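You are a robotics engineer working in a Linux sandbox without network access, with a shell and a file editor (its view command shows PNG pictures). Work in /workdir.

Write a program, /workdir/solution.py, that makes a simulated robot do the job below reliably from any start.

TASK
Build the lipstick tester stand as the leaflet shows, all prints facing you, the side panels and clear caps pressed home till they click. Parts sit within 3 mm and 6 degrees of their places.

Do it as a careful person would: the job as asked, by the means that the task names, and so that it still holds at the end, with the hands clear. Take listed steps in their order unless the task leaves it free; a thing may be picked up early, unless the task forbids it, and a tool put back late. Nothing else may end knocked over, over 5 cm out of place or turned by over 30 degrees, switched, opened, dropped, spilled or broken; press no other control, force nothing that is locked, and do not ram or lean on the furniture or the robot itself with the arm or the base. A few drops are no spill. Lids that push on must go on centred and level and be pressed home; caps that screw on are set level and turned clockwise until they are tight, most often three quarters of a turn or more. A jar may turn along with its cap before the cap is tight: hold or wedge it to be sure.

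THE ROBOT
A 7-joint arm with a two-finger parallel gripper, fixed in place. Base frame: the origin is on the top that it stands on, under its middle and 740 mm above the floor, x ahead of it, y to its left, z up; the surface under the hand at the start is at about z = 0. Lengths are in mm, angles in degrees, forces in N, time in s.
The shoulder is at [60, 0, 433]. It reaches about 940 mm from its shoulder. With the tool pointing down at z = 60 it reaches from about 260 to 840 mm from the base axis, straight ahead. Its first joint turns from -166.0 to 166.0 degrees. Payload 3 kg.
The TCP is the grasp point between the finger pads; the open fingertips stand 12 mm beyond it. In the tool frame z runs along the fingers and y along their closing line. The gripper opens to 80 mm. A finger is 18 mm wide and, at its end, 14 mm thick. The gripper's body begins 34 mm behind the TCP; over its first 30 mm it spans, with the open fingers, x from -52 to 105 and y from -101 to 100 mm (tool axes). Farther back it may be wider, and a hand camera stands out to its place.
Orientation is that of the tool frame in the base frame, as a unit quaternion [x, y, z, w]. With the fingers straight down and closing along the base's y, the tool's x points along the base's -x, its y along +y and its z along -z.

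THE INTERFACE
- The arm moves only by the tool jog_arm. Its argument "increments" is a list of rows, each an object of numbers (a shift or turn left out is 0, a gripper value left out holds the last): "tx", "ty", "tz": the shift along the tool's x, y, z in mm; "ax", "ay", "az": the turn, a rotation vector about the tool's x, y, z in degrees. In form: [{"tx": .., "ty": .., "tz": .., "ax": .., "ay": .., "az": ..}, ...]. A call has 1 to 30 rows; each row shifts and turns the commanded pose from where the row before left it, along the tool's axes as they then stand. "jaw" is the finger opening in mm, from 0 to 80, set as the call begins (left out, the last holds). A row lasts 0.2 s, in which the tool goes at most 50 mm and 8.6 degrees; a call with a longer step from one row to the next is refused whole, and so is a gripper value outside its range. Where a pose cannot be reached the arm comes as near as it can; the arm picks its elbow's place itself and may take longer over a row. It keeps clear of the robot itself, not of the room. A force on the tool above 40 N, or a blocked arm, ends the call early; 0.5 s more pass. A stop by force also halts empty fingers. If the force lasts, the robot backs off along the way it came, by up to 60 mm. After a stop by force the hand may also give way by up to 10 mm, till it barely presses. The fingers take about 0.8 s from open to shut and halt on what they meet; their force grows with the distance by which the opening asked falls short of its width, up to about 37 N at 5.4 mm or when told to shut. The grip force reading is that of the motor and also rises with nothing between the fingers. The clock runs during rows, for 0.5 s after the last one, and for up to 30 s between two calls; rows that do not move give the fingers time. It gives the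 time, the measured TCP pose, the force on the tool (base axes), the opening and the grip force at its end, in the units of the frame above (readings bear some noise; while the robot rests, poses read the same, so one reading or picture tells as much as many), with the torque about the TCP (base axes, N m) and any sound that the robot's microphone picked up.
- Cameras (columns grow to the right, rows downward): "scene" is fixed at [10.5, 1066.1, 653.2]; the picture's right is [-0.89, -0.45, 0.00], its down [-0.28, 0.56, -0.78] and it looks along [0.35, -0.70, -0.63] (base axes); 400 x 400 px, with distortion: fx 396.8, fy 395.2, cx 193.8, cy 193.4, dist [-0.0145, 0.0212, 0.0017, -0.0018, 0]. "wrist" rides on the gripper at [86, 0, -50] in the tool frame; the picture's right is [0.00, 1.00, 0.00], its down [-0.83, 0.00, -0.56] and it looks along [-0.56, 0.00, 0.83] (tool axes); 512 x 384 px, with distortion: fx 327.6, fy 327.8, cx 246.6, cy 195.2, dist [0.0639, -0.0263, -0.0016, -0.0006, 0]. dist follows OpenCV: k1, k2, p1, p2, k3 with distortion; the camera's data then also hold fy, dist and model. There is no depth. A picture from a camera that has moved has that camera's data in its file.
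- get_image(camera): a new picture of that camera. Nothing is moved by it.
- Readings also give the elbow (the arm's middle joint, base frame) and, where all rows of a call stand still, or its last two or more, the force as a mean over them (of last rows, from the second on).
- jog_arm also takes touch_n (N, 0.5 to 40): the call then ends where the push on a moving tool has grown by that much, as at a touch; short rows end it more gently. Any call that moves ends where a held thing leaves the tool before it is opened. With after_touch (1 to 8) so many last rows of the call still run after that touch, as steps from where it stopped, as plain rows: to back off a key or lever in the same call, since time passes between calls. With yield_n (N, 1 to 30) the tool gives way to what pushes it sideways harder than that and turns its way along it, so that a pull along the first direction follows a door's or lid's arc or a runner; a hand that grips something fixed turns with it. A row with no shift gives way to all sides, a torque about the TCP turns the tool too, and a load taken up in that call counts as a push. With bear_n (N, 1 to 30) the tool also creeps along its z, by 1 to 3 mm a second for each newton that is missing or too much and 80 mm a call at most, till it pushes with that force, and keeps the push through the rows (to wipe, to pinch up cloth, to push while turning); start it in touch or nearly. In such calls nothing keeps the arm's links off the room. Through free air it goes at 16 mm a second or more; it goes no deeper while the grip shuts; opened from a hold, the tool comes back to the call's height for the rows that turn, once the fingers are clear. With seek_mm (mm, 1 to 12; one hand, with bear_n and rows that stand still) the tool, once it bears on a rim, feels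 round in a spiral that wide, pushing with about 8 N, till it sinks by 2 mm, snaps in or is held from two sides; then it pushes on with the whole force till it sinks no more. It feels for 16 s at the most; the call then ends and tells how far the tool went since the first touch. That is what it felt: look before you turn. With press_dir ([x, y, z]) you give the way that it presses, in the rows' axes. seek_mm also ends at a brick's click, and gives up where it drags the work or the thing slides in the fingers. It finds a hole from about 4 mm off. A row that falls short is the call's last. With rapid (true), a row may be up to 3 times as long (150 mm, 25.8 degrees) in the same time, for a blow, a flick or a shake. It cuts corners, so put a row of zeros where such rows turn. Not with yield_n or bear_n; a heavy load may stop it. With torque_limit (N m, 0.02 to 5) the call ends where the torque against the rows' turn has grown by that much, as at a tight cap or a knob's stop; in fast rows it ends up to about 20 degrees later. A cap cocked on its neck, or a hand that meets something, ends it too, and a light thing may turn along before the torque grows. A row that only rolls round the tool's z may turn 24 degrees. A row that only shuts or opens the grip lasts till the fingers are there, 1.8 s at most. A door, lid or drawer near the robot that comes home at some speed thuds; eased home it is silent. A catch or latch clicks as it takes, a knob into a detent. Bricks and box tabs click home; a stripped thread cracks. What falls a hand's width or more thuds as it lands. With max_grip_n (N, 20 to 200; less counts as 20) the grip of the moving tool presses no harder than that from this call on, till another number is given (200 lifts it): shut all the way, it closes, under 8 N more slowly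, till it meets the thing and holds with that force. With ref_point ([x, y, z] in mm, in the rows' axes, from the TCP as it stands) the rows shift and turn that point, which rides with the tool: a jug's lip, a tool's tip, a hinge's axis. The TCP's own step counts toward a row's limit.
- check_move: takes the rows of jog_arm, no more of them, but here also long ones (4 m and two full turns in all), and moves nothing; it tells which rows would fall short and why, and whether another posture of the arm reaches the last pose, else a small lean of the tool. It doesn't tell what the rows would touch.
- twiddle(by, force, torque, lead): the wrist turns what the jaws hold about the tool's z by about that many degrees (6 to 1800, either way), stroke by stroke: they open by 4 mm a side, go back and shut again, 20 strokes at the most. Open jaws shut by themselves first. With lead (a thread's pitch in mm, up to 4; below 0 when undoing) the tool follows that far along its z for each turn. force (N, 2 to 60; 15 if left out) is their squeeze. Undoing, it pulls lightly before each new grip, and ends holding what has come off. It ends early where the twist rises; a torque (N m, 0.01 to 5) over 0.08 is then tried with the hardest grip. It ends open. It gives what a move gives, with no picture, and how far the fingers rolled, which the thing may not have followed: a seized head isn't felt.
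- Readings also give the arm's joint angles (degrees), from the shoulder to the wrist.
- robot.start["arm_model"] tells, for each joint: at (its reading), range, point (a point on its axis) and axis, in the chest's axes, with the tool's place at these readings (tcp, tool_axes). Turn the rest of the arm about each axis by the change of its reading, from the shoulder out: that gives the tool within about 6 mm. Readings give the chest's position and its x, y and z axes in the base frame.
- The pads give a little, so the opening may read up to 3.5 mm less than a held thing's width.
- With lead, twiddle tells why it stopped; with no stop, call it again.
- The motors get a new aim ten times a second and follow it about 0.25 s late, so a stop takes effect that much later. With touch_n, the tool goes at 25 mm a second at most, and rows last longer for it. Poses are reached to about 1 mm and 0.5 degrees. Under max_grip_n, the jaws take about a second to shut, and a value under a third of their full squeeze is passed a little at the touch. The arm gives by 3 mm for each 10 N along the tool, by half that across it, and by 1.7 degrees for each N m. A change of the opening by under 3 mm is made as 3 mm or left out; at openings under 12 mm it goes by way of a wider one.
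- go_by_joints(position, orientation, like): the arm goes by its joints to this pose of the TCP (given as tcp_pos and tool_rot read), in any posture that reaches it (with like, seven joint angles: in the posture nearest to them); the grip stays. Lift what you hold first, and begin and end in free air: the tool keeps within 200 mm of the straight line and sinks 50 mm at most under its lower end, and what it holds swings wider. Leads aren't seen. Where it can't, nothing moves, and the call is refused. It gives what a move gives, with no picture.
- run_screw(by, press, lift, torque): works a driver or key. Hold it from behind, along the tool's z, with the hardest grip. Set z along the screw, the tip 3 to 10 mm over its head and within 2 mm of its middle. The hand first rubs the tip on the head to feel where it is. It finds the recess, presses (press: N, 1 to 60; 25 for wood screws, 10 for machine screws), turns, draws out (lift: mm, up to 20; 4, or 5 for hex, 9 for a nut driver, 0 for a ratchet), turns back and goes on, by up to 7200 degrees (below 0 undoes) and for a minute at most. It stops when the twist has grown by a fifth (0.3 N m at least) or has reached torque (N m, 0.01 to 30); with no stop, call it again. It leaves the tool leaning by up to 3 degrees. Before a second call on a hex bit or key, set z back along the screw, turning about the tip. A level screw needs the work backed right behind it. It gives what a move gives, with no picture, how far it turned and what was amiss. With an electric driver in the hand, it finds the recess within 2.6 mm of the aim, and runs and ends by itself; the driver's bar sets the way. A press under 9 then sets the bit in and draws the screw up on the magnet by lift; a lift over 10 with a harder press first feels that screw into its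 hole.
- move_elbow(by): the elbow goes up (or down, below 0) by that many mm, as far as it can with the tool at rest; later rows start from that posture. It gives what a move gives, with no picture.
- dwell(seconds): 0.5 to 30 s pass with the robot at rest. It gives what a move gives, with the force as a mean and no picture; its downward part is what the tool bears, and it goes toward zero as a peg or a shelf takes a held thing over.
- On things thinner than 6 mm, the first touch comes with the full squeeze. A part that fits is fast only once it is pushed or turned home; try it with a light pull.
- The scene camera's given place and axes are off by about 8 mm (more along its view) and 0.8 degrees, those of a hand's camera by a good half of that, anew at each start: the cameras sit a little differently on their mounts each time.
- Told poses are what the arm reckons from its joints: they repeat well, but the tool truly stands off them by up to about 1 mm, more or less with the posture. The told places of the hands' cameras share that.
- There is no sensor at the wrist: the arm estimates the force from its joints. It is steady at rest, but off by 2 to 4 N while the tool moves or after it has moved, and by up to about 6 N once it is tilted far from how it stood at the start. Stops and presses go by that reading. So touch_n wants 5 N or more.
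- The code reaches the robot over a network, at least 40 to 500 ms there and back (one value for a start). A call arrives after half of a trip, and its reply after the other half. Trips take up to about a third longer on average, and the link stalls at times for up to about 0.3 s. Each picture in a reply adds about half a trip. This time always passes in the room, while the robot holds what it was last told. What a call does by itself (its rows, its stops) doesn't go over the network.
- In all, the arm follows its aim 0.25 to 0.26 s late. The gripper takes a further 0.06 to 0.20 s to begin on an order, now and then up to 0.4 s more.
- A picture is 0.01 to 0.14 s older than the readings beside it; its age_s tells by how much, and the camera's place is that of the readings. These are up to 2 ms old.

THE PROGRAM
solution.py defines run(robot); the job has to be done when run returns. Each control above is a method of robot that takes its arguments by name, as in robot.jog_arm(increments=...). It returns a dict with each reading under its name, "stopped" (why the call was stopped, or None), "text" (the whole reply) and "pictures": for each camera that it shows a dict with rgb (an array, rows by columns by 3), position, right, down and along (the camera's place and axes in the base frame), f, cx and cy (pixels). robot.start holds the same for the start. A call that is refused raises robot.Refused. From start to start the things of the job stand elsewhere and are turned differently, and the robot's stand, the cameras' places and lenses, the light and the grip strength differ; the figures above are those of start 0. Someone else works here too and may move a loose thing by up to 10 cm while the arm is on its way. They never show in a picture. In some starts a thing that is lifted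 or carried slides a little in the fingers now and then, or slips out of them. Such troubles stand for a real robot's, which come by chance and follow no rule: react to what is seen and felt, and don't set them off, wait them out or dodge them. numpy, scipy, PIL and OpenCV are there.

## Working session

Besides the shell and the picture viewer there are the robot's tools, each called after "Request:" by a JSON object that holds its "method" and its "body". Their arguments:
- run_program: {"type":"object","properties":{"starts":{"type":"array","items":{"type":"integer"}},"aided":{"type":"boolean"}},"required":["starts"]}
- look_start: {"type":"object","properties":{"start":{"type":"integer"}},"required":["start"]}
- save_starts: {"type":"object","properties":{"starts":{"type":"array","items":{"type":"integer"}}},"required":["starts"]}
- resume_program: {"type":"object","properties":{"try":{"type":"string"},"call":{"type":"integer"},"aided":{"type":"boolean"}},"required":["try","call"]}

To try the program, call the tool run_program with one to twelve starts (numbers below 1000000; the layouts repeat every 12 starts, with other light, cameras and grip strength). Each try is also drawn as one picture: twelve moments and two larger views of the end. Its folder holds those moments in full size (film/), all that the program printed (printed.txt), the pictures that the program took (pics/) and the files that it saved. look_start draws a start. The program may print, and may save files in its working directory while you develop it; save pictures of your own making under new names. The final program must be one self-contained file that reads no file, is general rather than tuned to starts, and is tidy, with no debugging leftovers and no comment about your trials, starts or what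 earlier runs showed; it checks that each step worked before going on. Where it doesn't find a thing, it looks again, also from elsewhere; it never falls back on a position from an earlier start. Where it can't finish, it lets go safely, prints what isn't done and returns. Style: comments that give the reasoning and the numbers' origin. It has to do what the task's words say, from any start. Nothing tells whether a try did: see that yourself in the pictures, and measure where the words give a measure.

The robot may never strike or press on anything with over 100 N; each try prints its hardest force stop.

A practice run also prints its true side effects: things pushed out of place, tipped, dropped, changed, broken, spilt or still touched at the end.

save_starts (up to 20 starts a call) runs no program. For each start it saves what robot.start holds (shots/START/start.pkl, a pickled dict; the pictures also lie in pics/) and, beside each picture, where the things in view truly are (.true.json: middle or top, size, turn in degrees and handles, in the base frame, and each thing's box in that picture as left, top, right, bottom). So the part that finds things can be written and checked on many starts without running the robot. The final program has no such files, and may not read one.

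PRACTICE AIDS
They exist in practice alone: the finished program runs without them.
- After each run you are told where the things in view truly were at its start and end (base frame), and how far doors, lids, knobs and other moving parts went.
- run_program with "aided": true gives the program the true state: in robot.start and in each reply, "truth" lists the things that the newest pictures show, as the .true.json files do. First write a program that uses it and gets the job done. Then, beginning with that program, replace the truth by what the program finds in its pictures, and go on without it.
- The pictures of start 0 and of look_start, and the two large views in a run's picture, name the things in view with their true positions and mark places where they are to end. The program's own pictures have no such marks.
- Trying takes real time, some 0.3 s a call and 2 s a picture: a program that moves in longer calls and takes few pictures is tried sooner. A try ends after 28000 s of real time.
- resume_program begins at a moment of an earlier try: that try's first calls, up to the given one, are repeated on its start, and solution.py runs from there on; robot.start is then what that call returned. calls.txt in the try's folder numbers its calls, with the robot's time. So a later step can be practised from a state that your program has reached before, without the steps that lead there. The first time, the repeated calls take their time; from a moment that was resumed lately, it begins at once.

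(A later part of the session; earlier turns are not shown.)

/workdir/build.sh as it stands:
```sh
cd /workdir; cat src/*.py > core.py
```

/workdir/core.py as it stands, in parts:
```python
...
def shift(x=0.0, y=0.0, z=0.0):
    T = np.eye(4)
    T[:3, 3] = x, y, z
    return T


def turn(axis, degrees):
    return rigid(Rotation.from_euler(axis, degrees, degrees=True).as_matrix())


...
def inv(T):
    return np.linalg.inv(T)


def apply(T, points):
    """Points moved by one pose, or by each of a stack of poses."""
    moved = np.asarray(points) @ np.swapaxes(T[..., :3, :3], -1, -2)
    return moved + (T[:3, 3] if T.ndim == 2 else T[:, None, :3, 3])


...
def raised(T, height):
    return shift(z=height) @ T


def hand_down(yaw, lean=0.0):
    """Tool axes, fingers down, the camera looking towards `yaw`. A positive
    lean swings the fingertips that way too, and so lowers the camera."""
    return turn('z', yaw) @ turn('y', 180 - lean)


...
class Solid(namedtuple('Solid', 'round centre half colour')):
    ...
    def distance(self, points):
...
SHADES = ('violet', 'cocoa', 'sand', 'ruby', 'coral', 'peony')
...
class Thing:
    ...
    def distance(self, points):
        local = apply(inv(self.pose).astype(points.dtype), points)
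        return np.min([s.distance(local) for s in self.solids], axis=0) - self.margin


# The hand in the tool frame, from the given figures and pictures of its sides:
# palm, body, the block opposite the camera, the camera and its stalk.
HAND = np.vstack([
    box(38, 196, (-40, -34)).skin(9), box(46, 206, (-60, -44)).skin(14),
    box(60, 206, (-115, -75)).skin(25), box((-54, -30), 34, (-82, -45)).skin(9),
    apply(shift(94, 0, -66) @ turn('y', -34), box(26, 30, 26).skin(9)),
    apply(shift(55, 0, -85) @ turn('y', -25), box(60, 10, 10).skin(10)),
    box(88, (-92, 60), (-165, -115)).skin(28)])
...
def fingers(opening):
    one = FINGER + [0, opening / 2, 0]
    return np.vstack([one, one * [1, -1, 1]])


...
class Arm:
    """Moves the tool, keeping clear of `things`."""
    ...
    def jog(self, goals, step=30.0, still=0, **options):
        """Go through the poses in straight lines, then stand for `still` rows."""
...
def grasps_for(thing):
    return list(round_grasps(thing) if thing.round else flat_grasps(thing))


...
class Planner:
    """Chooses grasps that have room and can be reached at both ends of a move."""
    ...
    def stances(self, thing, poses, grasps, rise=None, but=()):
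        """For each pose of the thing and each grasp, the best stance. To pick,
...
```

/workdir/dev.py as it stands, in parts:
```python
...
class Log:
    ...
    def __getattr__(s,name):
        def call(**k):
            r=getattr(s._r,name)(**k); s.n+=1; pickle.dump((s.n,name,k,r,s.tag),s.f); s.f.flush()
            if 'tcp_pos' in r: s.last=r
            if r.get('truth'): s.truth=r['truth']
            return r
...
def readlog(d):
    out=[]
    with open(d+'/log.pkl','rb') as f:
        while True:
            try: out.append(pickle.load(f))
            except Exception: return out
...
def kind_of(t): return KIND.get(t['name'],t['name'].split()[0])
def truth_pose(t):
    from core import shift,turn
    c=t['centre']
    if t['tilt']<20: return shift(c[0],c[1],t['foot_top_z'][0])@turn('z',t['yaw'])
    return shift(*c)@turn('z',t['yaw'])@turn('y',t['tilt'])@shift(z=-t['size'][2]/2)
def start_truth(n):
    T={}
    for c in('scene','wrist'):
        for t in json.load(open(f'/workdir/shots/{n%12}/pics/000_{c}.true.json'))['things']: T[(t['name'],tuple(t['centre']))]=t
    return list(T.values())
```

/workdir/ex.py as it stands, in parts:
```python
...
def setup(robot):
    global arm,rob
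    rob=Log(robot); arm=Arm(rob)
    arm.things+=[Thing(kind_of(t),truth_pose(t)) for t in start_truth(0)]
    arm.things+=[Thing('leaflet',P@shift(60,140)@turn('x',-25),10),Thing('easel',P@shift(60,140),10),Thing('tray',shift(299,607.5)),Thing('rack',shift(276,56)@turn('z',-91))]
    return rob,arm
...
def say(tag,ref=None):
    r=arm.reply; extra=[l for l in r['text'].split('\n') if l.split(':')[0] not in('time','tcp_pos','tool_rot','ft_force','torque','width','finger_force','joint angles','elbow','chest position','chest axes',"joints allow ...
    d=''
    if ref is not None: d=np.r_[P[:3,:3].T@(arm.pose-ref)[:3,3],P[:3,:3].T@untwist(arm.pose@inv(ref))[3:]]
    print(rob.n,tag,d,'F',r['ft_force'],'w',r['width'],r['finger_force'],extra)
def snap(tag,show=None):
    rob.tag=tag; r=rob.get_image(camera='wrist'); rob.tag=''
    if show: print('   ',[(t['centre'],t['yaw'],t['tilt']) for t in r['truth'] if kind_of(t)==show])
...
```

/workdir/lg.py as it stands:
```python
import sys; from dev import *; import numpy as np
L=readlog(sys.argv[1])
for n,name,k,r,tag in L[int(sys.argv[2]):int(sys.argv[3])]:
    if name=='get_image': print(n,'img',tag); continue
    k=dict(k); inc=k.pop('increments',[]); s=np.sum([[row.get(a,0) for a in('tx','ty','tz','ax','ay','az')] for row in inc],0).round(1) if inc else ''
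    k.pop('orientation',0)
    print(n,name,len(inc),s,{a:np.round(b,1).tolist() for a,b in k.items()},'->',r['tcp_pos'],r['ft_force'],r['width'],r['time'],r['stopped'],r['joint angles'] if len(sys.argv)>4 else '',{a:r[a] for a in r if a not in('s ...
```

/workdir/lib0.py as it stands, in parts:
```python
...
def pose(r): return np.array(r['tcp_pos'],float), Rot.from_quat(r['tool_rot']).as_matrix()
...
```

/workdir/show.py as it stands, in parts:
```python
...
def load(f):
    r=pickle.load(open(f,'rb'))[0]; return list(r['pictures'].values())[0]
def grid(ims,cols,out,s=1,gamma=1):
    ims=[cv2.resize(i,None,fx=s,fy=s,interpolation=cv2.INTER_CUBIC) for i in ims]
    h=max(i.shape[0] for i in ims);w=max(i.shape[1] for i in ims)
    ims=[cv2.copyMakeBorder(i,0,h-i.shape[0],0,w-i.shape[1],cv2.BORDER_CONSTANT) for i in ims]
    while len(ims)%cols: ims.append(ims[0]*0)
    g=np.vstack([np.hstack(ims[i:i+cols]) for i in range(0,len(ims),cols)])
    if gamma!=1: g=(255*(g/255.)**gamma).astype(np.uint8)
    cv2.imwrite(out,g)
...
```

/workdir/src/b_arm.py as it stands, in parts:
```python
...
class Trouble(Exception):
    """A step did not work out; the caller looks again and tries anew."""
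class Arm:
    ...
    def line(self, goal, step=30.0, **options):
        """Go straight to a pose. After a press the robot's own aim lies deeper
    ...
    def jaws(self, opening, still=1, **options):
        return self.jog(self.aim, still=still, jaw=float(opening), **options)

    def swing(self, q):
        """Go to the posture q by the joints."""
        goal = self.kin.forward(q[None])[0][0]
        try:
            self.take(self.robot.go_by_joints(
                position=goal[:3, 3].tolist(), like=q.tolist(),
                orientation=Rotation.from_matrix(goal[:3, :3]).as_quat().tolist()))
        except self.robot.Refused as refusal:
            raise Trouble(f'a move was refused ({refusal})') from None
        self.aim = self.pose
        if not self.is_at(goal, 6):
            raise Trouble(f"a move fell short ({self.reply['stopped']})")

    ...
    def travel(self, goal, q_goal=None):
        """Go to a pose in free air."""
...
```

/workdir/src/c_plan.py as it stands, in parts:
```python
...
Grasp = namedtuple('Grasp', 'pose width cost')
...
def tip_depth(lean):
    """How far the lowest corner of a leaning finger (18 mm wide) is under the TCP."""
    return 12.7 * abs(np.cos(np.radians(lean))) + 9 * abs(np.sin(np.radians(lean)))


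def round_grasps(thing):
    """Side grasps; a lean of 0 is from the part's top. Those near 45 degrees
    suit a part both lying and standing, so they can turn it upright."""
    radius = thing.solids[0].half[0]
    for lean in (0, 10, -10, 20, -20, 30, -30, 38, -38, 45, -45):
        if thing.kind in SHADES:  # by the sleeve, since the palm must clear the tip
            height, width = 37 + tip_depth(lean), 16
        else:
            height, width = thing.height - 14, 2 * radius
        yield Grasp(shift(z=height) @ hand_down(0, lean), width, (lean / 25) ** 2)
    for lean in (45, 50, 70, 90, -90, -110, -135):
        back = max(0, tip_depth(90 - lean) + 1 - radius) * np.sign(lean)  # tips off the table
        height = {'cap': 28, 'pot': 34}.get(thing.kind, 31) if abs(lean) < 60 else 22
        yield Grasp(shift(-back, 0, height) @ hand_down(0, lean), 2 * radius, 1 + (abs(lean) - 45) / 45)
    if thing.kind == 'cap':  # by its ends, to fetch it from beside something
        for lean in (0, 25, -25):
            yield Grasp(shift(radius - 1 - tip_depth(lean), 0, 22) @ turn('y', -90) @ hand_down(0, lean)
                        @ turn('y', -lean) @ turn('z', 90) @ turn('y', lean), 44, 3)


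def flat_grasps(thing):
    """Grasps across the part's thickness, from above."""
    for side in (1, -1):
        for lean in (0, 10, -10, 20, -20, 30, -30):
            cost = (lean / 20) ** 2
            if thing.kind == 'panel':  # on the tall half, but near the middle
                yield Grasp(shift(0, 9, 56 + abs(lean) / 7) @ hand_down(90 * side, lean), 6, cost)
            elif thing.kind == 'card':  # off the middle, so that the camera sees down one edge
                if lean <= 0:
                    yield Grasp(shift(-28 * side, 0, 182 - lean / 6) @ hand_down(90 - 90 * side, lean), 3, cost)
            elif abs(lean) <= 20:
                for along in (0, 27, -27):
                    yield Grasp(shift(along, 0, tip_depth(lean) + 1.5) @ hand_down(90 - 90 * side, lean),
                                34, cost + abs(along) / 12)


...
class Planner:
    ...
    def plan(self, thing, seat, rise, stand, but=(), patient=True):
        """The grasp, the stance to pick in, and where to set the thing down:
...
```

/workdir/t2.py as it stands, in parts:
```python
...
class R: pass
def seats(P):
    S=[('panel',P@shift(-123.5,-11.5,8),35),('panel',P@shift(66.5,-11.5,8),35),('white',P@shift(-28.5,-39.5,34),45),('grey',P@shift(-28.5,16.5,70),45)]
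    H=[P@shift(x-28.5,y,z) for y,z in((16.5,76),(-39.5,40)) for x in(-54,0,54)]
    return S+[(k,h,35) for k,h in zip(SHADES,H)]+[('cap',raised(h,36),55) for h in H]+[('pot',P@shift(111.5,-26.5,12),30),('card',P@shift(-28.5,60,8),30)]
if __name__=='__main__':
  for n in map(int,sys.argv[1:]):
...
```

View /workdir/start0/pics/000_scene.png

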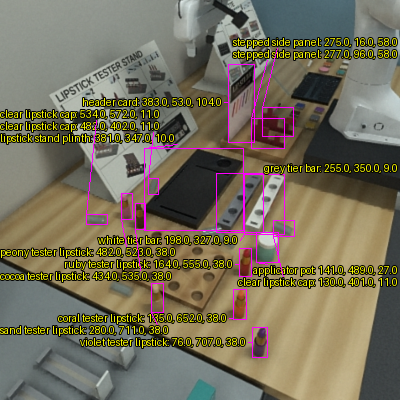

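```bash
cd /workdir && cat > sheet.py <<'E'
import sys; from dev import *; from show import grid; import numpy as np
def pics(d): return [(n,tag,list(r['pictures'].values())[0],r) for n,name,k,r,tag in readlog(d) if name=='get_image']
if __name__=='__main__':
    P=pics(sys.argv[1])
    if len(sys.argv)==2: print([(n,t) for n,t,p,r in P])
    else:
        import cv2
        sel=[int(a) for a in sys.argv[5:]]; ims=[]
        for n,t,p,r in P:
            if n in sel:
                im=np.ascontiguousarray(p['rgb'][:,:,::-1]); cv2.putText(im,f'{n} {t}',(4,14),0,.5,(0,255,255),1); ims.append(im)
        grid(ims,int(sys.argv[3]),sys.argv[2],float(sys.argv[4]),0.8)
E
python sheet.py runs/007_start1; cat runs/007_start1/solution.py
```

```text
[(3, 'cal'), (6, 'cal'), (9, 'cal'), (12, 'cal'), (15, 'survey'), (18, 'survey'), (21, 'survey'), (23, 'survey'), (26, 'card'), (29, 'panel'), (32, 'coral'), (35, 'grey'), (38, 'peony'), (41, 'ruby'), (44, 'pot'), (47, 'cocoa'), (50, 'white'), (53, 'cap'), (55, 'violet'), (57, 'cap')]
import sys,time
sys.path.insert(0,'/workdir')
from core import *
from dev import *
def run(robot):
    robot=Log(robot); arm=Arm(robot); rng=np.random.default_rng(int(robot.start['tcp_pos'][0]*10))
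    T={(t['name'],tuple(t['centre'])):t for t in robot.start['truth']}
    things=[Thing(kind_of(t),truth_pose(t)) for t in T.values()]; arm.things+=things
    P=[t for t in things if t.kind=='plinth'][0].pose; py=heading(P[:3,0])
    arm.things+=[Thing('leaflet',P@shift(55,135)@turn('x',-25),35),Thing('easel',P@shift(55,135),30)]
    CAM=shift(86,0,-50.7)@turn('y',-34.3)
    def view(tg,d,yaws,leans,tag):
        C=np.array([shift(*tg)@hand_down(y,l)@turn('y',-34.3)@shift(z=-d)@inv(CAM) for y in yaws for l in leans])
        q,s=arm.kin.postures(C); ok=np.isfinite(s)
        s[ok]+=np.where(arm.path_room(q[ok])<20,np.inf,0)+np.abs(q[ok]-arm.q).max(1)/60
        i=s.argmin()
        if not np.isfinite(s[i]): print('no view',tag); return
        t=time.time()
        try: arm.travel(C[i],q[i])
        except Trouble as e: print(tag,e); return
        robot.tag=tag; robot.get_image(camera='wrist')
    c=apply(P,[0,0,20])
    for dy,l in((90,-10),(150,-20),(210,-15),(270,-10)): view(c,290,[py+dy+k for k in(-10,0,10)],[l,l-10],'cal')
    for x,y in((250,-30),(60,-240),(-200,-250),(-300,40)):
        tg=apply(P,[x,y,0]); view(tg,470,heading(tg)+np.array([-20,0,20]),[-10,-20,0],'survey')
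    for t in sorted(things,key=lambda t:heading(t.middle())):
        if t.kind=='plinth': continue
        d={'card':330,'white':260,'grey':260,'panel':200}.get(t.kind,165)
        view(t.middle(),d,rng.uniform(0,360,10) if t.kind!='cap' else heading(t.pose[:3,2])+np.array([0,180,30,210]),[rng.uniform(-20,10),0],t.kind)
    print(robot.n,time.time()-robot.t0,time.process_time())
```

```bash
cd /workdir && python sheet.py runs/007_start1 v/a.png 3 1 3 9 15 18 21 23 26 29 35 44 53 57
```

```text
(no output)
```

View /workdir/v/a.png

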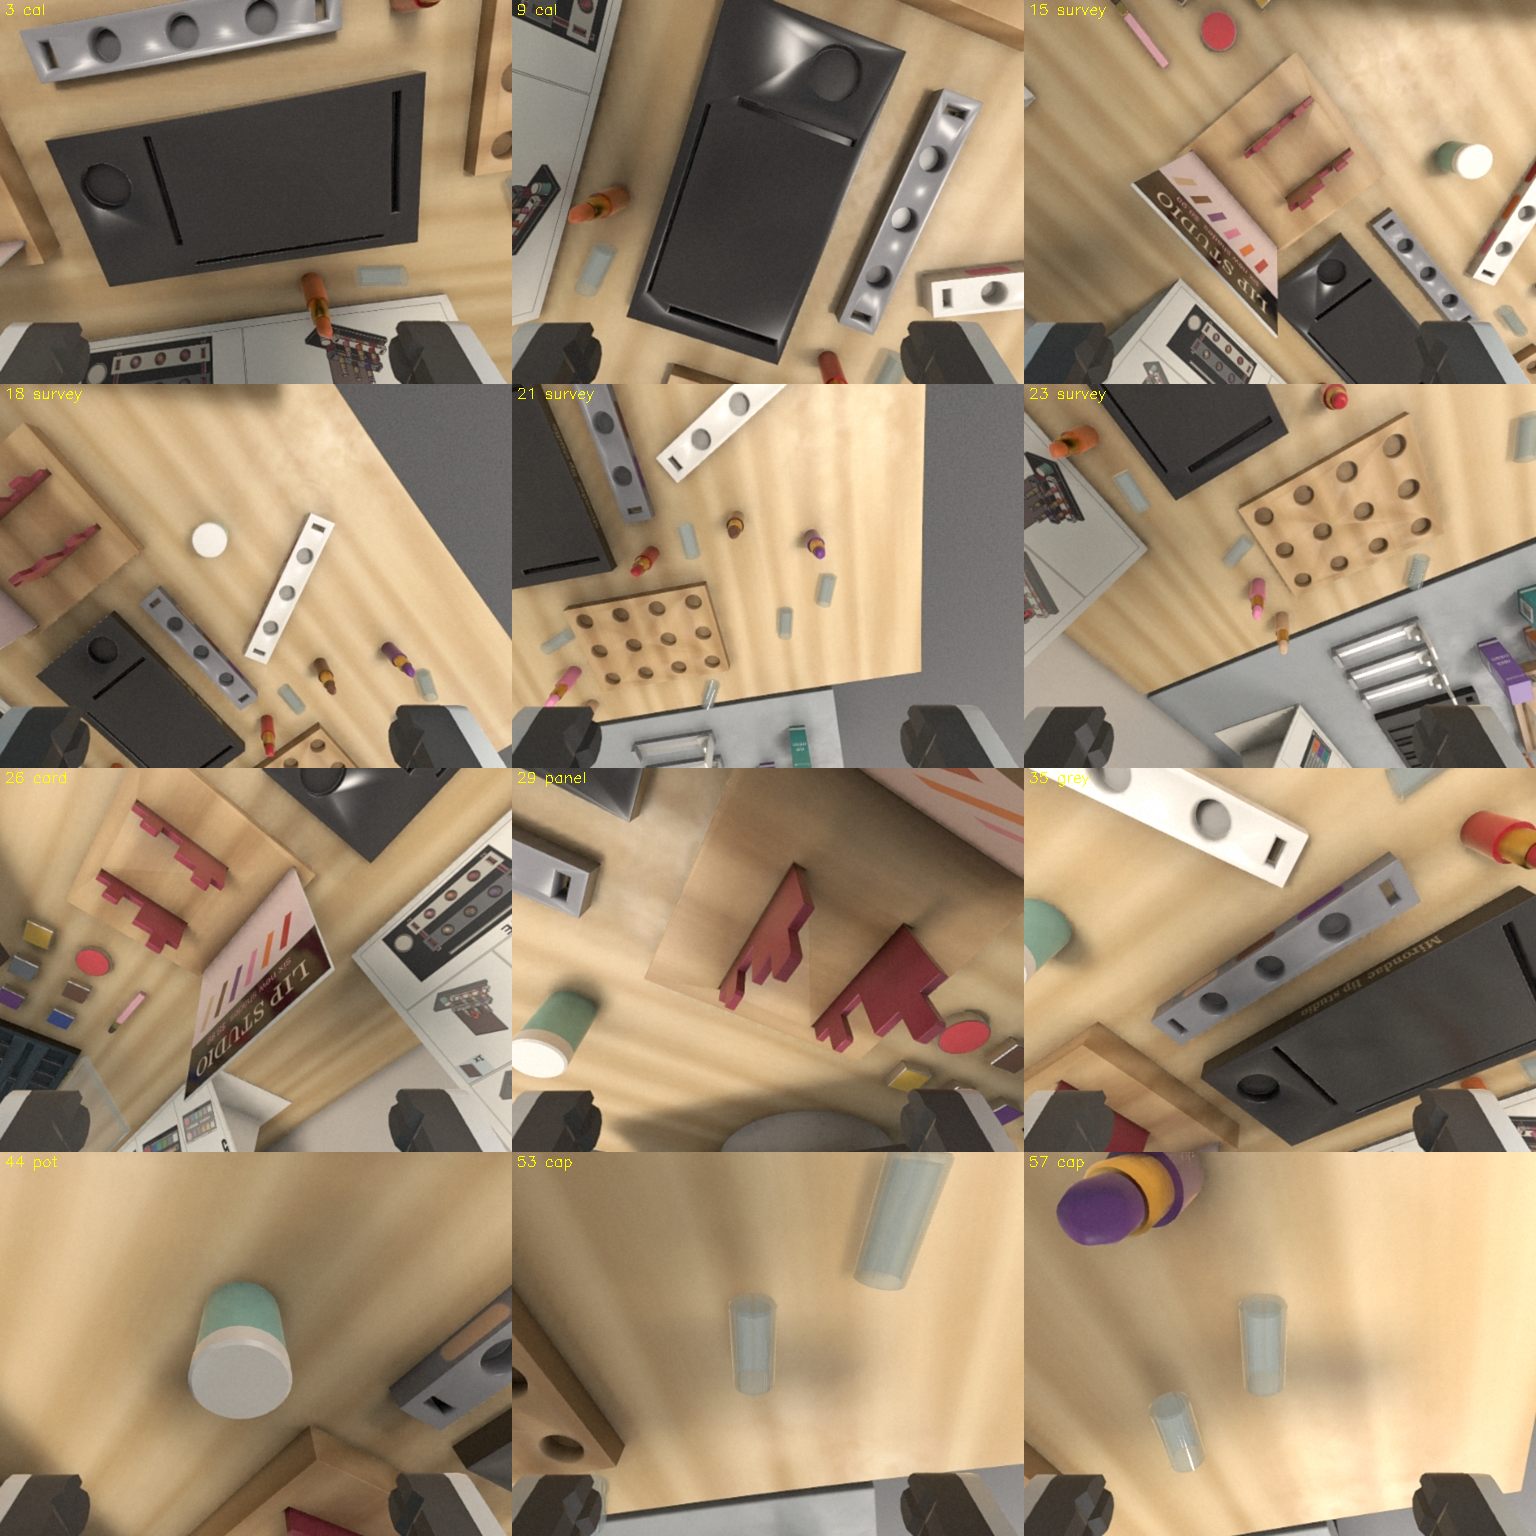

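```bash
cd /workdir && sh build.sh && cat > t3.py <<'E'
from t2 import *
n=int(sys.argv[1])
r=R(); r.start=pickle.load(open(f'shots/{n}/start.pkl','rb')); r.Refused=Exception; arm=Arm(r); pl=Planner(arm)
th=[Thing(kind_of(t),truth_pose(t)) for t in start_truth(n)]; arm.things+=th; P=[t for t in th if t.kind=='plinth'][0].pose
arm.things+=[Thing('leaflet',P@shift(55,140)@turn('x',-25),5),Thing('easel',P@shift(55,140),5)]
for k,seat,rise in seats(P):
    t=[t for t in th if t.kind==k and not t.fixed][0]
    if k=='grey': break
    t.pose=seat;t.fixed=True
G=grasps_for(t)
print([round(s.cost,1) for s in pl.stances(t,[t.pose],G)[0]])
print([round(s.cost,1) for s in pl.stances(t,[seat],G,rise)[0]])
for nm,pose in(('pick',t.pose),('seat',seat)):
  for g in G[:1]+G[15:16]:
    T=pose@g.pose
    print(nm,[(o.kind,round(float(o.distance(apply(T,HAND)).min())),round(float(o.distance(apply(T,fingers(40))).min()))) for o in arm.things if o is not t and o.distance(apply(T,np.vstack([HAND,fingers(40)]))).min()<15])
E
for n in 0 1 2 3; do python t3.py $n; done
```

```text
[inf, inf, inf, inf, inf, inf, inf, inf, inf, inf, inf, inf, inf, inf, inf, inf, inf, inf, inf, inf, inf, inf, inf, inf, inf, inf, inf, inf, inf, inf]
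[np.float64(1.2), np.float64(1.2), np.float64(1.1), np.float64(1.0), np.float64(1.1), np.float64(1.0), np.float64(1.2), np.float64(0.2), np.float64(1.2), np.float64(0.8), np.float64(0.8), np.float64(0.8), inf, np.float64(1.4), inf, np.float64(0.0), np.float64(0.0), np.float64(0.0), np.float64(0.2), np.float64(0.2), np.float64(0.1), np.float64(0.0), np.float64(0.0), np.float64(0.0), np.float64(1.1), inf, np.float64(1.1), np.float64(0.0), np.float64(0.0), np.float64(0.0)]
pick [('plinth', 28, 15), ('white', -4, 22)]
pick [('plinth', 28, 15), ('white', -4, 22)]
seat []
seat []
[inf, inf, inf, inf, inf, inf, inf, inf, inf, inf, inf, inf, inf, inf, inf, inf, inf, inf, inf, inf, inf, inf, inf, inf, inf, inf, inf, inf, inf, inf]
[np.float64(1.3), np.float64(1.3), np.float64(1.2), np.float64(1.1), np.float64(1.1), np.float64(1.1), np.float64(1.3), np.float64(1.4), np.float64(1.3), np.float64(0.9), np.float64(0.9), np.float64(0.9), np.float64(1.4), np.float64(0.6), np.float64(1.3), np.float64(0.0), np.float64(0.0), np.float64(0.0), np.float64(0.1), np.float64(0.1), np.float64(0.1), np.float64(0.0), np.float64(0.0), np.float64(0.0), np.float64(0.5), inf, np.float64(0.4), np.float64(0.0), np.float64(0.0), np.float64(0.0)]
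pick [('white', -4, 24)]
pick [('white', -4, 24)]
seat []
seat []
[inf, inf, inf, inf, inf, inf, inf, inf, inf, inf, inf, inf, inf, inf, inf, inf, inf, inf, inf, inf, inf, inf, inf, inf, inf, inf, inf, inf, inf, inf]
[np.float64(0.7), np.float64(0.7), np.float64(0.7), np.float64(0.5), np.float64(0.5), np.float64(0.5), np.float64(0.8), np.float64(0.8), np.float64(0.8), np.float64(0.3), np.float64(0.3), np.float64(0.3), np.float64(0.9), np.float64(0.9), np.float64(0.9), np.float64(0.0), np.float64(0.0), np.float64(0.0), np.float64(0.1), np.float64(0.1), np.float64(0.0), np.float64(0.0), np.float64(0.0), np.float64(0.0), inf, np.float64(0.8), np.float64(0.4), np.float64(0.0), np.float64(0.0), np.float64(0.0)]
pick [('white', -4, 27)]
pick [('white', -4, 27)]
seat []
seat []
[inf, inf, inf, inf, inf, inf, inf, inf, inf, inf, inf, inf, inf, inf, inf, inf, inf, inf, inf, inf, inf, inf, inf, inf, inf, inf, inf, inf, inf, inf]
[np.float64(1.0), np.float64(0.8), np.float64(1.2), np.float64(2.2), np.float64(2.0), np.float64(2.5), np.float64(0.2), np.float64(0.2), np.float64(0.1), np.float64(3.2), np.float64(2.8), np.float64(1.6), np.float64(0.5), np.float64(0.5), np.float64(0.5), np.float64(0.0), np.float64(0.0), np.float64(0.0), np.float64(0.2), np.float64(0.2), np.float64(0.1), np.float64(0.0), np.float64(0.0), np.float64(0.0), np.float64(0.5), np.float64(0.5), np.float64(0.5), np.float64(0.1), np.float64(0.1), np.float64(0.0)]
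pick [('white', -4, 35), ('panel', 0, 33)]
pick [('white', -4, 35), ('panel', 0, 33)]
seat []
seat []
```

```bash
cd /workdir && cat solution.py; for d in 008 009 010 011; do echo == $d; tail -n 22 runs/${d}_start0/printed.txt | cut -c1-220; tail -n 2 runs/${d}_start0/calls.txt | cut -c1-200; done; python -c "
from dev import *
for t in start_truth(0): print(t['name'],t['centre'],t['yaw'],t['tilt'])"
```

```text
import sys,time,traceback
sys.path.insert(0,'/workdir')
from ex import *
def run(robot):
    rob,arm=setup(robot)
    def put(t,goal,G,off,near,hover,opening,press,spin=0,seek=0,unload=False):
        T=goal@turn('z',spin)@G; To=shift(*(P[:3,:3]@[*off,0]))@T
        arm.travel(raised(To,hover)); snap('hover '+t.kind); arm.line(raised(To,near)); say('near',T)
        arm.jog(raised(To,-3),step=2,touch_n=5); say('touch',T)
        if seek:
            arm.jog(arm.aim,still=2,bear_n=10,seek_mm=seek,press_dir=list(-T[2,:3])); say('seek',T)
        if press: arm.jog(arm.aim,still=8,bear_n=press,press_dir=list(-T[2,:3])); say('bear',T)
        if unload:
            for k in range(4): arm.aim=arm.pose; arm.jog(raised(arm.pose,3)); say('unload',T)
        arm.jaws(opening); say('open',T); t.pose=goal; arm.held=None; arm.line(raised(T,60)); snap('after',t.kind)
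    G=shift(0,10,53)@hand_down(90,-10)
    for i,x,off in((0,-123.5,(0,0)),(1,66.5,(1.5,1))):
        t=get('panel',i); pick(t,G,24); put(t,P@shift(x,-11.5,8),G,off,15,35,24,25,seek=3*i,unload=i==0)
    for k,y,z,off in(('white',-39.5,34,(0,0)),('grey',16.5,70,(1.2,1))):
        G=shift(0,0,13.5)@hand_down(180); t=get(k); pick(t,G,46,up=30); put(t,P@shift(-28.5,y,z),G,off,25,45,44,0,seek=3*(k=='grey'))
    G=shift(0,0,49)@hand_down(0,0)
    for k,x,off,sp in(('violet',-54,(0,0),80),('cocoa',0,(1.2,0),140)):
        t=get(k); pick(t,G,30,spin=sp-heading(t.pose[:3,0])); put(t,P@shift(x-28.5,16.5,76),G,off,16,40,30,0,spin=90,seek=3*(k=='cocoa'))
== 008
4 above [ 0.1  -1.2  17.8  -0.41 -0.04  0.02] F [-0.7, -0.9, 3.0] w 0.0 25.4 []
5 touch [-0.   -1.1  12.7  -0.4   0.12  0.02] F [0.9, -0.2, 0.3] w 0.0 24.5 ["stopped in row 9: the force on the tool changed by as much as was asked; the commanded pose now lies on the row's line, as far along as the to
6 rest [-0.   -1.1  12.7  -0.4   0.12  0.02] F [1.0, -0.1, 0.6] w 0.0 25.3 ['mean force: [0.97, -0.02, 0.39]']
Traceback (most recent call last):
  File "solution.py", line 11, in run
    t=get('panel',i); pick(t,G,24)
                      ~~~~^^^^^^^^
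  File "/workdir/ex.py", line 22, in pick
    arm.jaws(opening); arm.travel(raised(T,60)); snap('pre'); arm.line(T); arm.jaws(0,max_grip_n=200); say('grip',T)
                       ~~~~~~~~~~^^^^^^^^^^^^^^
  File "/workdir/core.py", line 447, in travel
    raise Trouble('there is no free way')
core.Trouble: there is no free way
7 12.1 s jog_arm
8 13.5 s jog_arm
== 009
4 above [-0.5  -0.4  18.   -0.15  0.18  0.34] F [0.9, 0.6, 1.0] w 0.0 25.4 []
5 touch [-0.5  -0.3  12.7  -0.13  0.34  0.34] F [0.7, 0.2, 2.8] w 0.0 24.5 ["stopped in row 9: the force on the tool changed by as much as was asked; the commanded pose now lies on the row's line, as far along as the too
6 rest [-0.5  -0.3  12.7  -0.15  0.18  0.34] F [0.7, -0.3, 5.7] w 0.0 25.3 ['mean force: [0.79, -0.98, 7.38]']
Traceback (most recent call last):
  File "solution.py", line 11, in run
    t=get('panel',i); pick(t,G,24)
                      ~~~~^^^^^^^^
  File "/workdir/ex.py", line 22, in pick
    arm.jaws(opening); arm.travel(raised(T,60)); snap('pre'); arm.line(T); arm.jaws(0,max_grip_n=200); say('grip',T)
                       ~~~~~~~~~~^^^^^^^^^^^^^^
  File "/workdir/core.py", line 464, in travel
    lift, stops = self.route(goal, q_goal)
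                  ~~~~~~~~~~^^^^^^^^^^^^^^
  File "/workdir/core.py", line 450, in route
    raise Trouble('there is no free way')
core.Trouble: there is no free way
7 11.5 s jog_arm
8 12.7 s jog_arm
== 010
4 above [-0.1  -0.2  18.3  -0.15  0.18  0.34] F [-1.1, 1.1, 2.0] w 0.0 25.4 []
5 touch [-0.8  -0.5  12.7  -0.13  0.34  0.34] F [0.7, 0.5, 3.8] w 0.0 24.5 ["stopped in row 10: the force on the tool changed by as much as was asked; the commanded pose now lies on the row's line, as far along as the to
6 rest [-0.8  -0.6  12.7  -0.15  0.18  0.34] F [0.7, -0.4, 6.4] w 0.0 25.3 ['mean force: [0.69, -0.68, 7.48]']
16 grip [-0.37  0.4  -0.1  -0.11  0.12  0.08] F [-2.2, -0.6, 1.8] w 5.4 36.6 ['mean force: [-2.1, -0.62, 1.99]']
17 lift [ 0.13  0.4  24.8  -0.11  0.    0.2 ] F [0.1, 1.3, 1.6] w 5.4 37.1 []
    [([369.0, 470.0, 87.0], -90.0, 0), ([275.0, 16.0, 58.0], -91.0, 0)]
22 near [ 0.47 -0.01 12.7  -0.   -0.    0.01] F [-0.1, 0.6, 0.4] w 5.4 37.2 []
23 touch [-0.43  0.4  -0.4  -0.11 -0.11  0.01] F [-2.0, 1.1, 2.3] w 5.4 36.4 ["stopped in row 9: the force on the tool changed by as much as was asked; the commanded pose now lies on the row's line, as far along as the t
24 bear [-0.43 -0.   -1.9  -0.11  0.   -0.1 ] F [-8.6, -9.2, 25.3] w 5.4 37.3 ['mean force: [-7.53, -7.1, 22.43]', 'heard: snap']
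25 rest [-0.43 -0.   -1.9  -0.11  0.   -0.1 ] F [-8.3, -9.1, 25.4] w 5.4 37.2 ['mean force: [-8.31, -8.88, 25.17]']
26 open [-0.23 -0.5  -1.9  -0.   -0.11  0.01] F [-1.6, 0.3, 1.1] w 23.4 0.1 ['mean force: [-1.83, -0.01, 1.36]']
Traceback (most recent call last):
  File "solution.py", line 19, in run
    arm.jaws(24); say('open',T); t.pose=P@shift(x,-11.5,10); arm.held=None; arm.line(raised(T,60)); snap('after','panel')
                                                                            ~~~~~~~~^^^^^^^^^^^^^^
  File "/workdir/core.py", line 383, in line
    raise Trouble(f"a move fell short ({self.reply['stopped']})")
core.Trouble: a move fell short (None)
26 44.9 s jog_arm
27 46.1 s jog_arm
== 011
15 touch [-0.43 -0.6   1.2   0.13 -0.02 -0.33] F [-1.7, -0.9, 3.2] w 5.4 36.7 ["stopped in row 10: the force on the tool changed by as much as was asked; the commanded pose now lies on the row's line, as far along as the
16 bear [-0.73 -0.5  -0.1   0.24  0.1  -0.22] F [-7.0, -8.5, 25.2] w 5.4 37.1 ['mean force: [-6.84, -8.18, 22.63]', 'heard: snap']
17 unload [-0.63 -0.7  -0.1   0.24  0.11 -0.11] F [-5.1, -5.1, 13.7] w 5.4 36.5 []
18 unload [-0.63 -0.7  -0.1   0.24  0.11 -0.11] F [-3.6, -3.6, 9.3] w 5.4 36.8 []
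19 unload [-0.63 -0.7  -0.1   0.24  0.11 -0.11] F [-1.5, -0.4, 1.8] w 5.4 37.1 []
20 unload [-0.23 -1.2  -0.2   0.36  0.12  0.  ] F [-0.9, 1.6, -6.9] w 5.4 37.3 []
21 open [-0.33 -1.1  -0.1   0.24  0.12  0.  ] F [-1.2, 0.8, 1.1] w 23.4 0.0 ['mean force: [-1.65, 0.33, 0.57]']
    [([368.0, 470.0, 50.0], -90.0, 0), ([275.0, 16.0, 58.0], -91.0, 0)]
Traceback (most recent call last):
  File "solution.py", line 18, in run
    t=get('panel',i); pick(t,G,24); put(t,P@shift(x,-11.5,8),G,off,15,35,24,25,seek=3*i,unload=i==0)
                      ~~~~^^^^^^^^
  File "/workdir/ex.py", line 22, in pick
    arm.jaws(opening); arm.travel(raised(T,60)); snap('pre'); arm.line(T); arm.jaws(0,max_grip_n=200); say('grip',T)
                       ~~~~~~~~~~^^^^^^^^^^^^^^
  File "/workdir/core.py", line 472, in travel
    raise Trouble('a pose is out of reach')
core.Trouble: a pose is out of reach
24 32.1 s get_image
25 33.2 s jog_arm
lipstick stand plinth [381.0, 347.0, 10.0] -90.0 0
white tier bar [198.0, 327.0, 9.0] -88.0 0
ruby tester lipstick [164.0, 555.0, 38.0] 131.0 0
coral tester lipstick [135.0, 652.0, 38.0] 151.0 0
peony tester lipstick [482.0, 523.0, 38.0] -24.0 0
grey tier bar [255.0, 350.0, 9.0] -90.0 0
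violet tester lipstick [76.0, 707.0, 38.0] 88.0 0
cocoa tester lipstick [434.0, 535.0, 38.0] 35.0 0
sand tester lipstick [280.0, 711.0, 38.0] -133.0 0
header card [383.0, 53.0, 104.0] -91.0 1
applicator pot [141.0, 489.0, 27.0] 25.0 0
stepped side panel [277.0, 96.0, 58.0] -91.0 0
stepped side panel [275.0, 16.0, 58.0] -91.0 0
clear lipstick cap [130.0, 401.0, 11.0] 172.0 90
clear lipstick cap [482.0, 402.0, 11.0] -71.0 90
clear lipstick cap [534.0, 572.0, 11.0] -161.0 90
```

```bash
cd /workdir && python - <<'E'
import re
s=open('src/c_plan.py').read()
s=s.replace('''                for along in (0, 27, -27):
                    yield Grasp(shift(along, 0, tip_depth(lean) + 1.5) @ hand_down(90 - 90 * side, lean),
                                34, cost + abs(along) / 12)''','''                for along, tips in ((0, 2), (27, 2), (-27, 2), (0, 9)):  # a shallow hold lifts the palm
                    yield Grasp(shift(along, 0, tip_depth(lean) + tips) @ hand_down(90 - 90 * side, lean),
                                34, cost + abs(along) / 12 + (tips - 2) / 3)''')
s=s.replace('''    if thing.kind == 'cap':  # by its ends''','''    if thing.kind in SHADES:  # with the very fingertips, for the last millimetres of the arm's reach
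        yield Grasp(shift(-8, 0, 51) @ hand_down(0, 43), 16, 8)
    if thing.kind == 'cap':  # by its ends''')
open('src/c_plan.py','w').write(s)
E
sh build.sh; python t2.py 0 1 2 4 5
cat > solution.py <<'E'
import sys,time,traceback
sys.path.insert(0,'/workdir')
from ex import *
from t2 import seats
def run(robot):
    rob,arm=setup(robot); pl=Planner(arm)
    def pick(t,g,st):
        arm.jaws(st.opening); arm.travel(st.start,st.q); snap('pre '+t.kind); arm.line(st.pose); arm.jaws(0,max_grip_n=200); say('grip '+t.kind,st.pose)
        arm.held,arm.hold=t,inv(g.pose); arm.line(raised(st.pose,25)); snap('lift',t.kind)
    def put(t,goal,g,rise,off,near,press,seek=0):
        st=pl.stances(t,[goal],[g],rise)[0][0]; T=st.pose; O=shift(*(P[:3,:3]@[*off,0]))
        arm.travel(O@st.start,st.q); snap('hover '+t.kind,t.kind); To=O@T; arm.line(raised(To,near)); say('near',T)
        arm.jog(raised(To,-3),step=2,touch_n=5); say('touch',T)
        if seek: arm.jog(arm.aim,still=2,bear_n=10,seek_mm=seek,press_dir=list(-T[2,:3])); say('seek',T)
        if press: arm.jog(arm.aim,still=8,bear_n=press,press_dir=list(-T[2,:3])); say('bear',T)
        arm.jaws(st.opening); say('open',T); t.pose=goal; arm.held=None; arm.line(raised(T,rise+10)); snap('after',t.kind)
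    S=seats(P)
    for i,off,near,press,seek in((0,(0,0),15,25,0),(1,(1.5,1),15,25,3),(2,(0,0),25,0,0),(3,(1.2,1),25,0,3),(4,(0,0),16,0,0),(5,(1.2,0),16,0,3),(6,(0,1.2),16,0,0)):
        k,seat,rise=S[i]; t=[t for t in arm.things if t.kind==k and not t.fixed][0]
        g,st,to=pl.plan(t,seat,rise,P,patient=False); assert to is seat
        pick(t,g,st); put(t,seat,g,rise,off,near,press,seek); t.fixed=True
E
```

```text
0 14 pan l10(3,0)|pan l0(3,0)|whi l0(5,0)|gre l0(6,0)|vio l0(0,0)|coc l0(0,0)|san l0(0,0)|rub l0(0,0)|cor l-20(0,1)|peo l10(0,0)|cap l66e(0,0) l45(0,1)|cap FAIL|cap FAIL|cap l50(0,1)|cap l50(0,3)|cap l50(0,3)|pot l0(0,0)|car l-20(1,0)
1 17 pan l-20(2,0)|pan l0(2,0)|whi l10(1,0)|gre l0(6,0)|vio l0(0,0)|coc l0(0,0)|san l43(10,0) l0(0,0)|rub l0(0,0)|cor l-20(6,1)|peo l20(0,0)|cap l45(0,1)|cap l45(2,1)|cap l50(3,1)|cap l50(0,1)|cap l50(0,4)|cap l50(0,3)|pot l10(0,0)|car l-10(0,0)
2 15 pan l10(1,0)|pan l-10(1,0)|whi l10(0,0)|gre l0(6,0)|vio l20(0,0)|coc l0(0,0)|san l0(0,0)|rub l0(0,0)|cor FAIL|peo l10(0,0)|cap l70(0,0) l45(0,1)|cap l45(1,1)|cap l50(1,1)|cap l50(0,1)|cap l45(0,3)|cap l50(0,3)|pot l0(0,0)|car l0(0,0)
4 29 pan l10(1,0)|pan l-10(0,0)|whi l0(0,0)|gre l0(0,0)|vio l10(0,0)|coc l0(0,0)|san l0(0,0)|rub l-20(0,0)|cor l43(4,0) l-10(0,1)|peo l-30(0,1)|cap l70(0,0) l45(0,1)|cap l50(1,4)|cap FAIL|cap l90(0,0) l50(0,1)|cap l90(0,0) l50(0,3)|cap l90(0,0) l50(0,2)|pot l0(3,0)|car l0(0,0)
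5 30 pan l10(3,0)|pan l10(3,1)|whi l0(0,0)|gre l0(6,0)|vio l20(0,0)|coc l0(0,0)|san l10(0,0)|rub l0(0,0)|cor l-10(0,1)|peo l10(0,0)|cap l70(0,0) l45(0,1)|cap l90(0,0) l45(0,1)|cap l90(0,0) l45(0,1)|cap l90(0,0) l50(0,1)|cap l90(0,0) l50(0,3)|cap l90(0,0) l50(0,3)|pot l10(3,1)|car l0(0,0)
```

Request:
{"method": "run_program", "body": {"starts": [0], "aided": true}}

```text
start 0: the program crashed; ended at 21 s after 11 calls; force stops 0; side effects: lip side0 is still touched; picture: runs/012_start0/film.png
truly, at the start (base frame, mm): lipstick stand plinth middle [381.0, 347.0, 10.0], turned -90.0 degrees; white tier bar middle [198.0, 327.0, 9.0], turned -88.0 degrees; ruby tester lipstick middle [164.0, 555.0, 38.0], turned 131.0 degrees; coral tester lipstick middle [135.0, 652.0, 38.0], turned 151.0 degrees; peony tester lipstick middle [482.0, 523.0, 38.0], turned -24.0 degrees; grey tier bar middle [255.0, 350.0, 9.0], turned -90.0 degrees; violet tester lipstick middle [76.0, 707.0, 38.0], turned 88.0 degrees; cocoa tester lipstick middle [434.0, 535.0, 38.0], turned 35.0 degrees; sand tester lipstick middle [280.0, 711.0, 38.0], turned -133.0 degrees; header card middle [383.0, 53.0, 104.0], turned -91.0 degrees; applicator pot middle [141.0, 489.0, 27.0], turned 25.0 degrees; stepped side panel middle [277.0, 96.0, 58.0], turned -91.0 degrees; stepped side panel middle [275.0, 16.0, 58.0], turned -91.0 degrees; clear lipstick cap middle [130.0, 401.0, 11.0], turned 172.0 degrees; clear lipstick cap middle [482.0, 402.0, 11.0], turned -71.0 degrees; clear lipstick cap middle [534.0, 572.0, 11.0], turned -161.0 degrees
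truly, at the end (base frame, mm): lipstick stand plinth middle [381.0, 347.0, 10.0], turned -90.0 degrees; white tier bar middle [198.0, 327.0, 9.0], turned -88.0 degrees; ruby tester lipstick middle [164.0, 555.0, 38.0], turned 131.0 degrees; coral tester lipstick middle [135.0, 652.0, 38.0], turned 151.0 degrees; peony tester lipstick middle [482.0, 523.0, 38.0], turned -24.0 degrees; grey tier bar middle [255.0, 350.0, 9.0], turned -90.0 degrees; violet tester lipstick middle [76.0, 707.0, 38.0], turned 88.0 degrees; cocoa tester lipstick middle [434.0, 535.0, 38.0], turned 35.0 degrees; sand tester lipstick middle [280.0, 711.0, 38.0], turned -133.0 degrees; header card middle [383.0, 53.0, 104.0], turned -91.0 degrees; applicator pot middle [141.0, 489.0, 27.0], turned 25.0 degrees; stepped side panel middle [259.0, 142.0, 108.0], turned -94.0 degrees; stepped side panel middle [275.0, 16.0, 58.0], turned -91.0 degrees; clear lipstick cap middle [130.0, 401.0, 11.0], turned 172.0 degrees; clear lipstick cap middle [482.0, 402.0, 11.0], turned -71.0 degrees; clear lipstick cap middle [534.0, 572.0, 11.0], turned -161.0 degrees
7 grip panel [-0.1 -0.1  0.2 -0.1  0.2  0.4] F [1.6, -1.2, 2.3] w 5.4 37.2 ['mean force: [1.23, -1.12, 2.06]']
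    [([277.0, 96.0, 83.0], -91.0, 0), ([275.0, 16.0, 58.0], -91.0, 0)]
Traceback (most recent call last):
  File "solution.py", line 21, in run
    pick(t,g,st); put(t,seat,g,rise,off,near,press,seek); t.fixed=True
                  ~~~^^^^^^^^^^^^^^^^^^^^^^^^^^^^^^^^^^^
  File "solution.py", line 12, in put
    arm.travel(O@st.start,st.q); snap('hover '+t.kind,t.kind); To=O@T; arm.line(raised(To,near)); say('near',T)
    ~~~~~~~~~~^^^^^^^^^^^^^^^^^
  File "/workdir/core.py", line 484, in travel
    self.swing(q)
    ~~~~~~~~~~^^^
  File "/workdir/core.py", line 402, in swing
    raise Trouble(f'a move was refused ({refusal})') from None
core.Trouble: a move was refused (it found no way there; nothing moved)
```

```bash
cd /workdir && python lg.py runs/012_start0 1 20 q | cut -c1-330; cat runs/012_start0/calls.txt | tail -n 3;  python - <<'E'
from core import *; from dev import *
np.set_printoptions(suppress=True,linewidth=200,precision=1)
L=readlog('runs/012_start0'); print(L[0][3]['arm_model']['range'])
E
```

```text
1 jog_arm 2 [0. 0. 0. 0. 0. 0.] {'jaw': 18.0} -> [424.2, 235.1, 339.4] [0.1, 0.1, 0.1] 18.0 1.9 None [30.9, -11.9, 1.9, 146.8, 0.6, 45.0, 32.3] {}
2 go_by_joints 0  {'position': [321.2, 148.8, 169.6], 'like': [84.5, 20.6, -54.0, 148.7, -151.9, -12.6, -169.8]} -> [321.1, 148.6, 170.0] [2.2, 1.5, 0.2] 18.0 10.3 None [85.4, 20.7, -55.3, 149.1, -150.0, -12.6, -172.0] {}
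3 go_by_joints 0  {'position': [276.4, 96.0, 147.6], 'like': [32.6, 9.5, -16.6, 161.8, -147.9, 0.5, -194.8]} -> [276.5, 96.3, 147.5] [-0.9, 1.3, 1.0] 18.0 12.6 None [33.2, 9.5, -16.9, 161.6, -149.1, 0.3, -193.2] {}
4 jog_arm 1 [ 3.5 -0.3 19.6  0.1 -0.  -0.2] {} -> [276.3, 95.4, 128.1] [0.1, 0.0, 2.5] 18.0 13.4 None [25.2, 14.0, -7.1, 159.8, -155.2, 3.5, -185.3] {}
5 img pre panel
6 jog_arm 2 [-0.  0. 55.  0.  0.  0.] {} -> [286.1, 95.9, 73.5] [0.2, -0.5, 1.8] 18.0 14.6 None [18.6, 26.8, 0.4, 154.0, -160.9, 10.8, -178.9] {}
7 jog_arm 2 [-0.  0.  0.  0.  0.  0.] {'jaw': 0.0, 'max_grip_n': 200} -> [285.9, 95.9, 73.6] [1.6, -1.2, 2.3] 5.4 15.8 None [18.6, 26.8, 0.5, 154.0, -161.2, 10.7, -179.0] {}
8 jog_arm 1 [ -4.3   0.  -24.6   0.    0.    0. ] {} -> [285.8, 95.9, 98.5] [-0.7, 0.5, -0.3] 5.4 16.6 None [20.9, 21.4, -2.0, 156.0, -159.7, 7.1, -180.7] {}
9 img lift
10 go_by_joints 0  {'position': [270.3, 142.1, 121.6], 'like': [47.1, 23.6, -19.6, 149.0, -150.0, -11.9, -176.3]} -> [269.8, 142.0, 121.7] [-0.6, -0.5, 1.0] 5.4 20.9 None [47.5, 23.7, -19.8, 148.9, -150.6, -12.1, -175.4] {}
8 16.6 s jog_arm
9 16.7 s get_image
10 20.9 s go_by_joints
[[-164.0, 164.0], [-99.0, 99.0], [-164.0, 164.0], [6.0, 174.0], [-164.0, 164.0], [-33.0, 179.0], [-209.0, 119.0]]
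```

```bash
cd /workdir && python - <<'E'
s=open('dev.py').read()
s=s.replace("            r=getattr(s._r,name)(**k); s.n+=1;","""            try: r=getattr(s._r,name)(**k)
            except s.Refused as e:
                print('REFUSED',name,s.last['tcp_pos'],s.last['joint angles'],{a:[round(x,1) for x in b] for a,b in k.items() if a in('position','like')},e); raise
            s.n+=1;""")
open('dev.py','w').write(s)
s=open('src/b_arm.py').read()
s=s.replace('''    def swing(self, q):
        """Go to the posture q by the joints."""''','''    def swing(self, q, halvings=3):
        """Go to the posture q by the joints; in halves, if the robot wants that."""''')
s=s.replace('''            raise Trouble(f'a move was refused ({refusal})') from None
        self.aim''','''            if not halvings:
                raise Trouble(f'a move was refused ({refusal})') from None
            self.swing((self.q + q) / 2, halvings - 1)
            self.swing(q, halvings - 1)
        self.aim''')
open('src/b_arm.py','w').write(s)
E
sh build.sh
```

```text
(no output)
```

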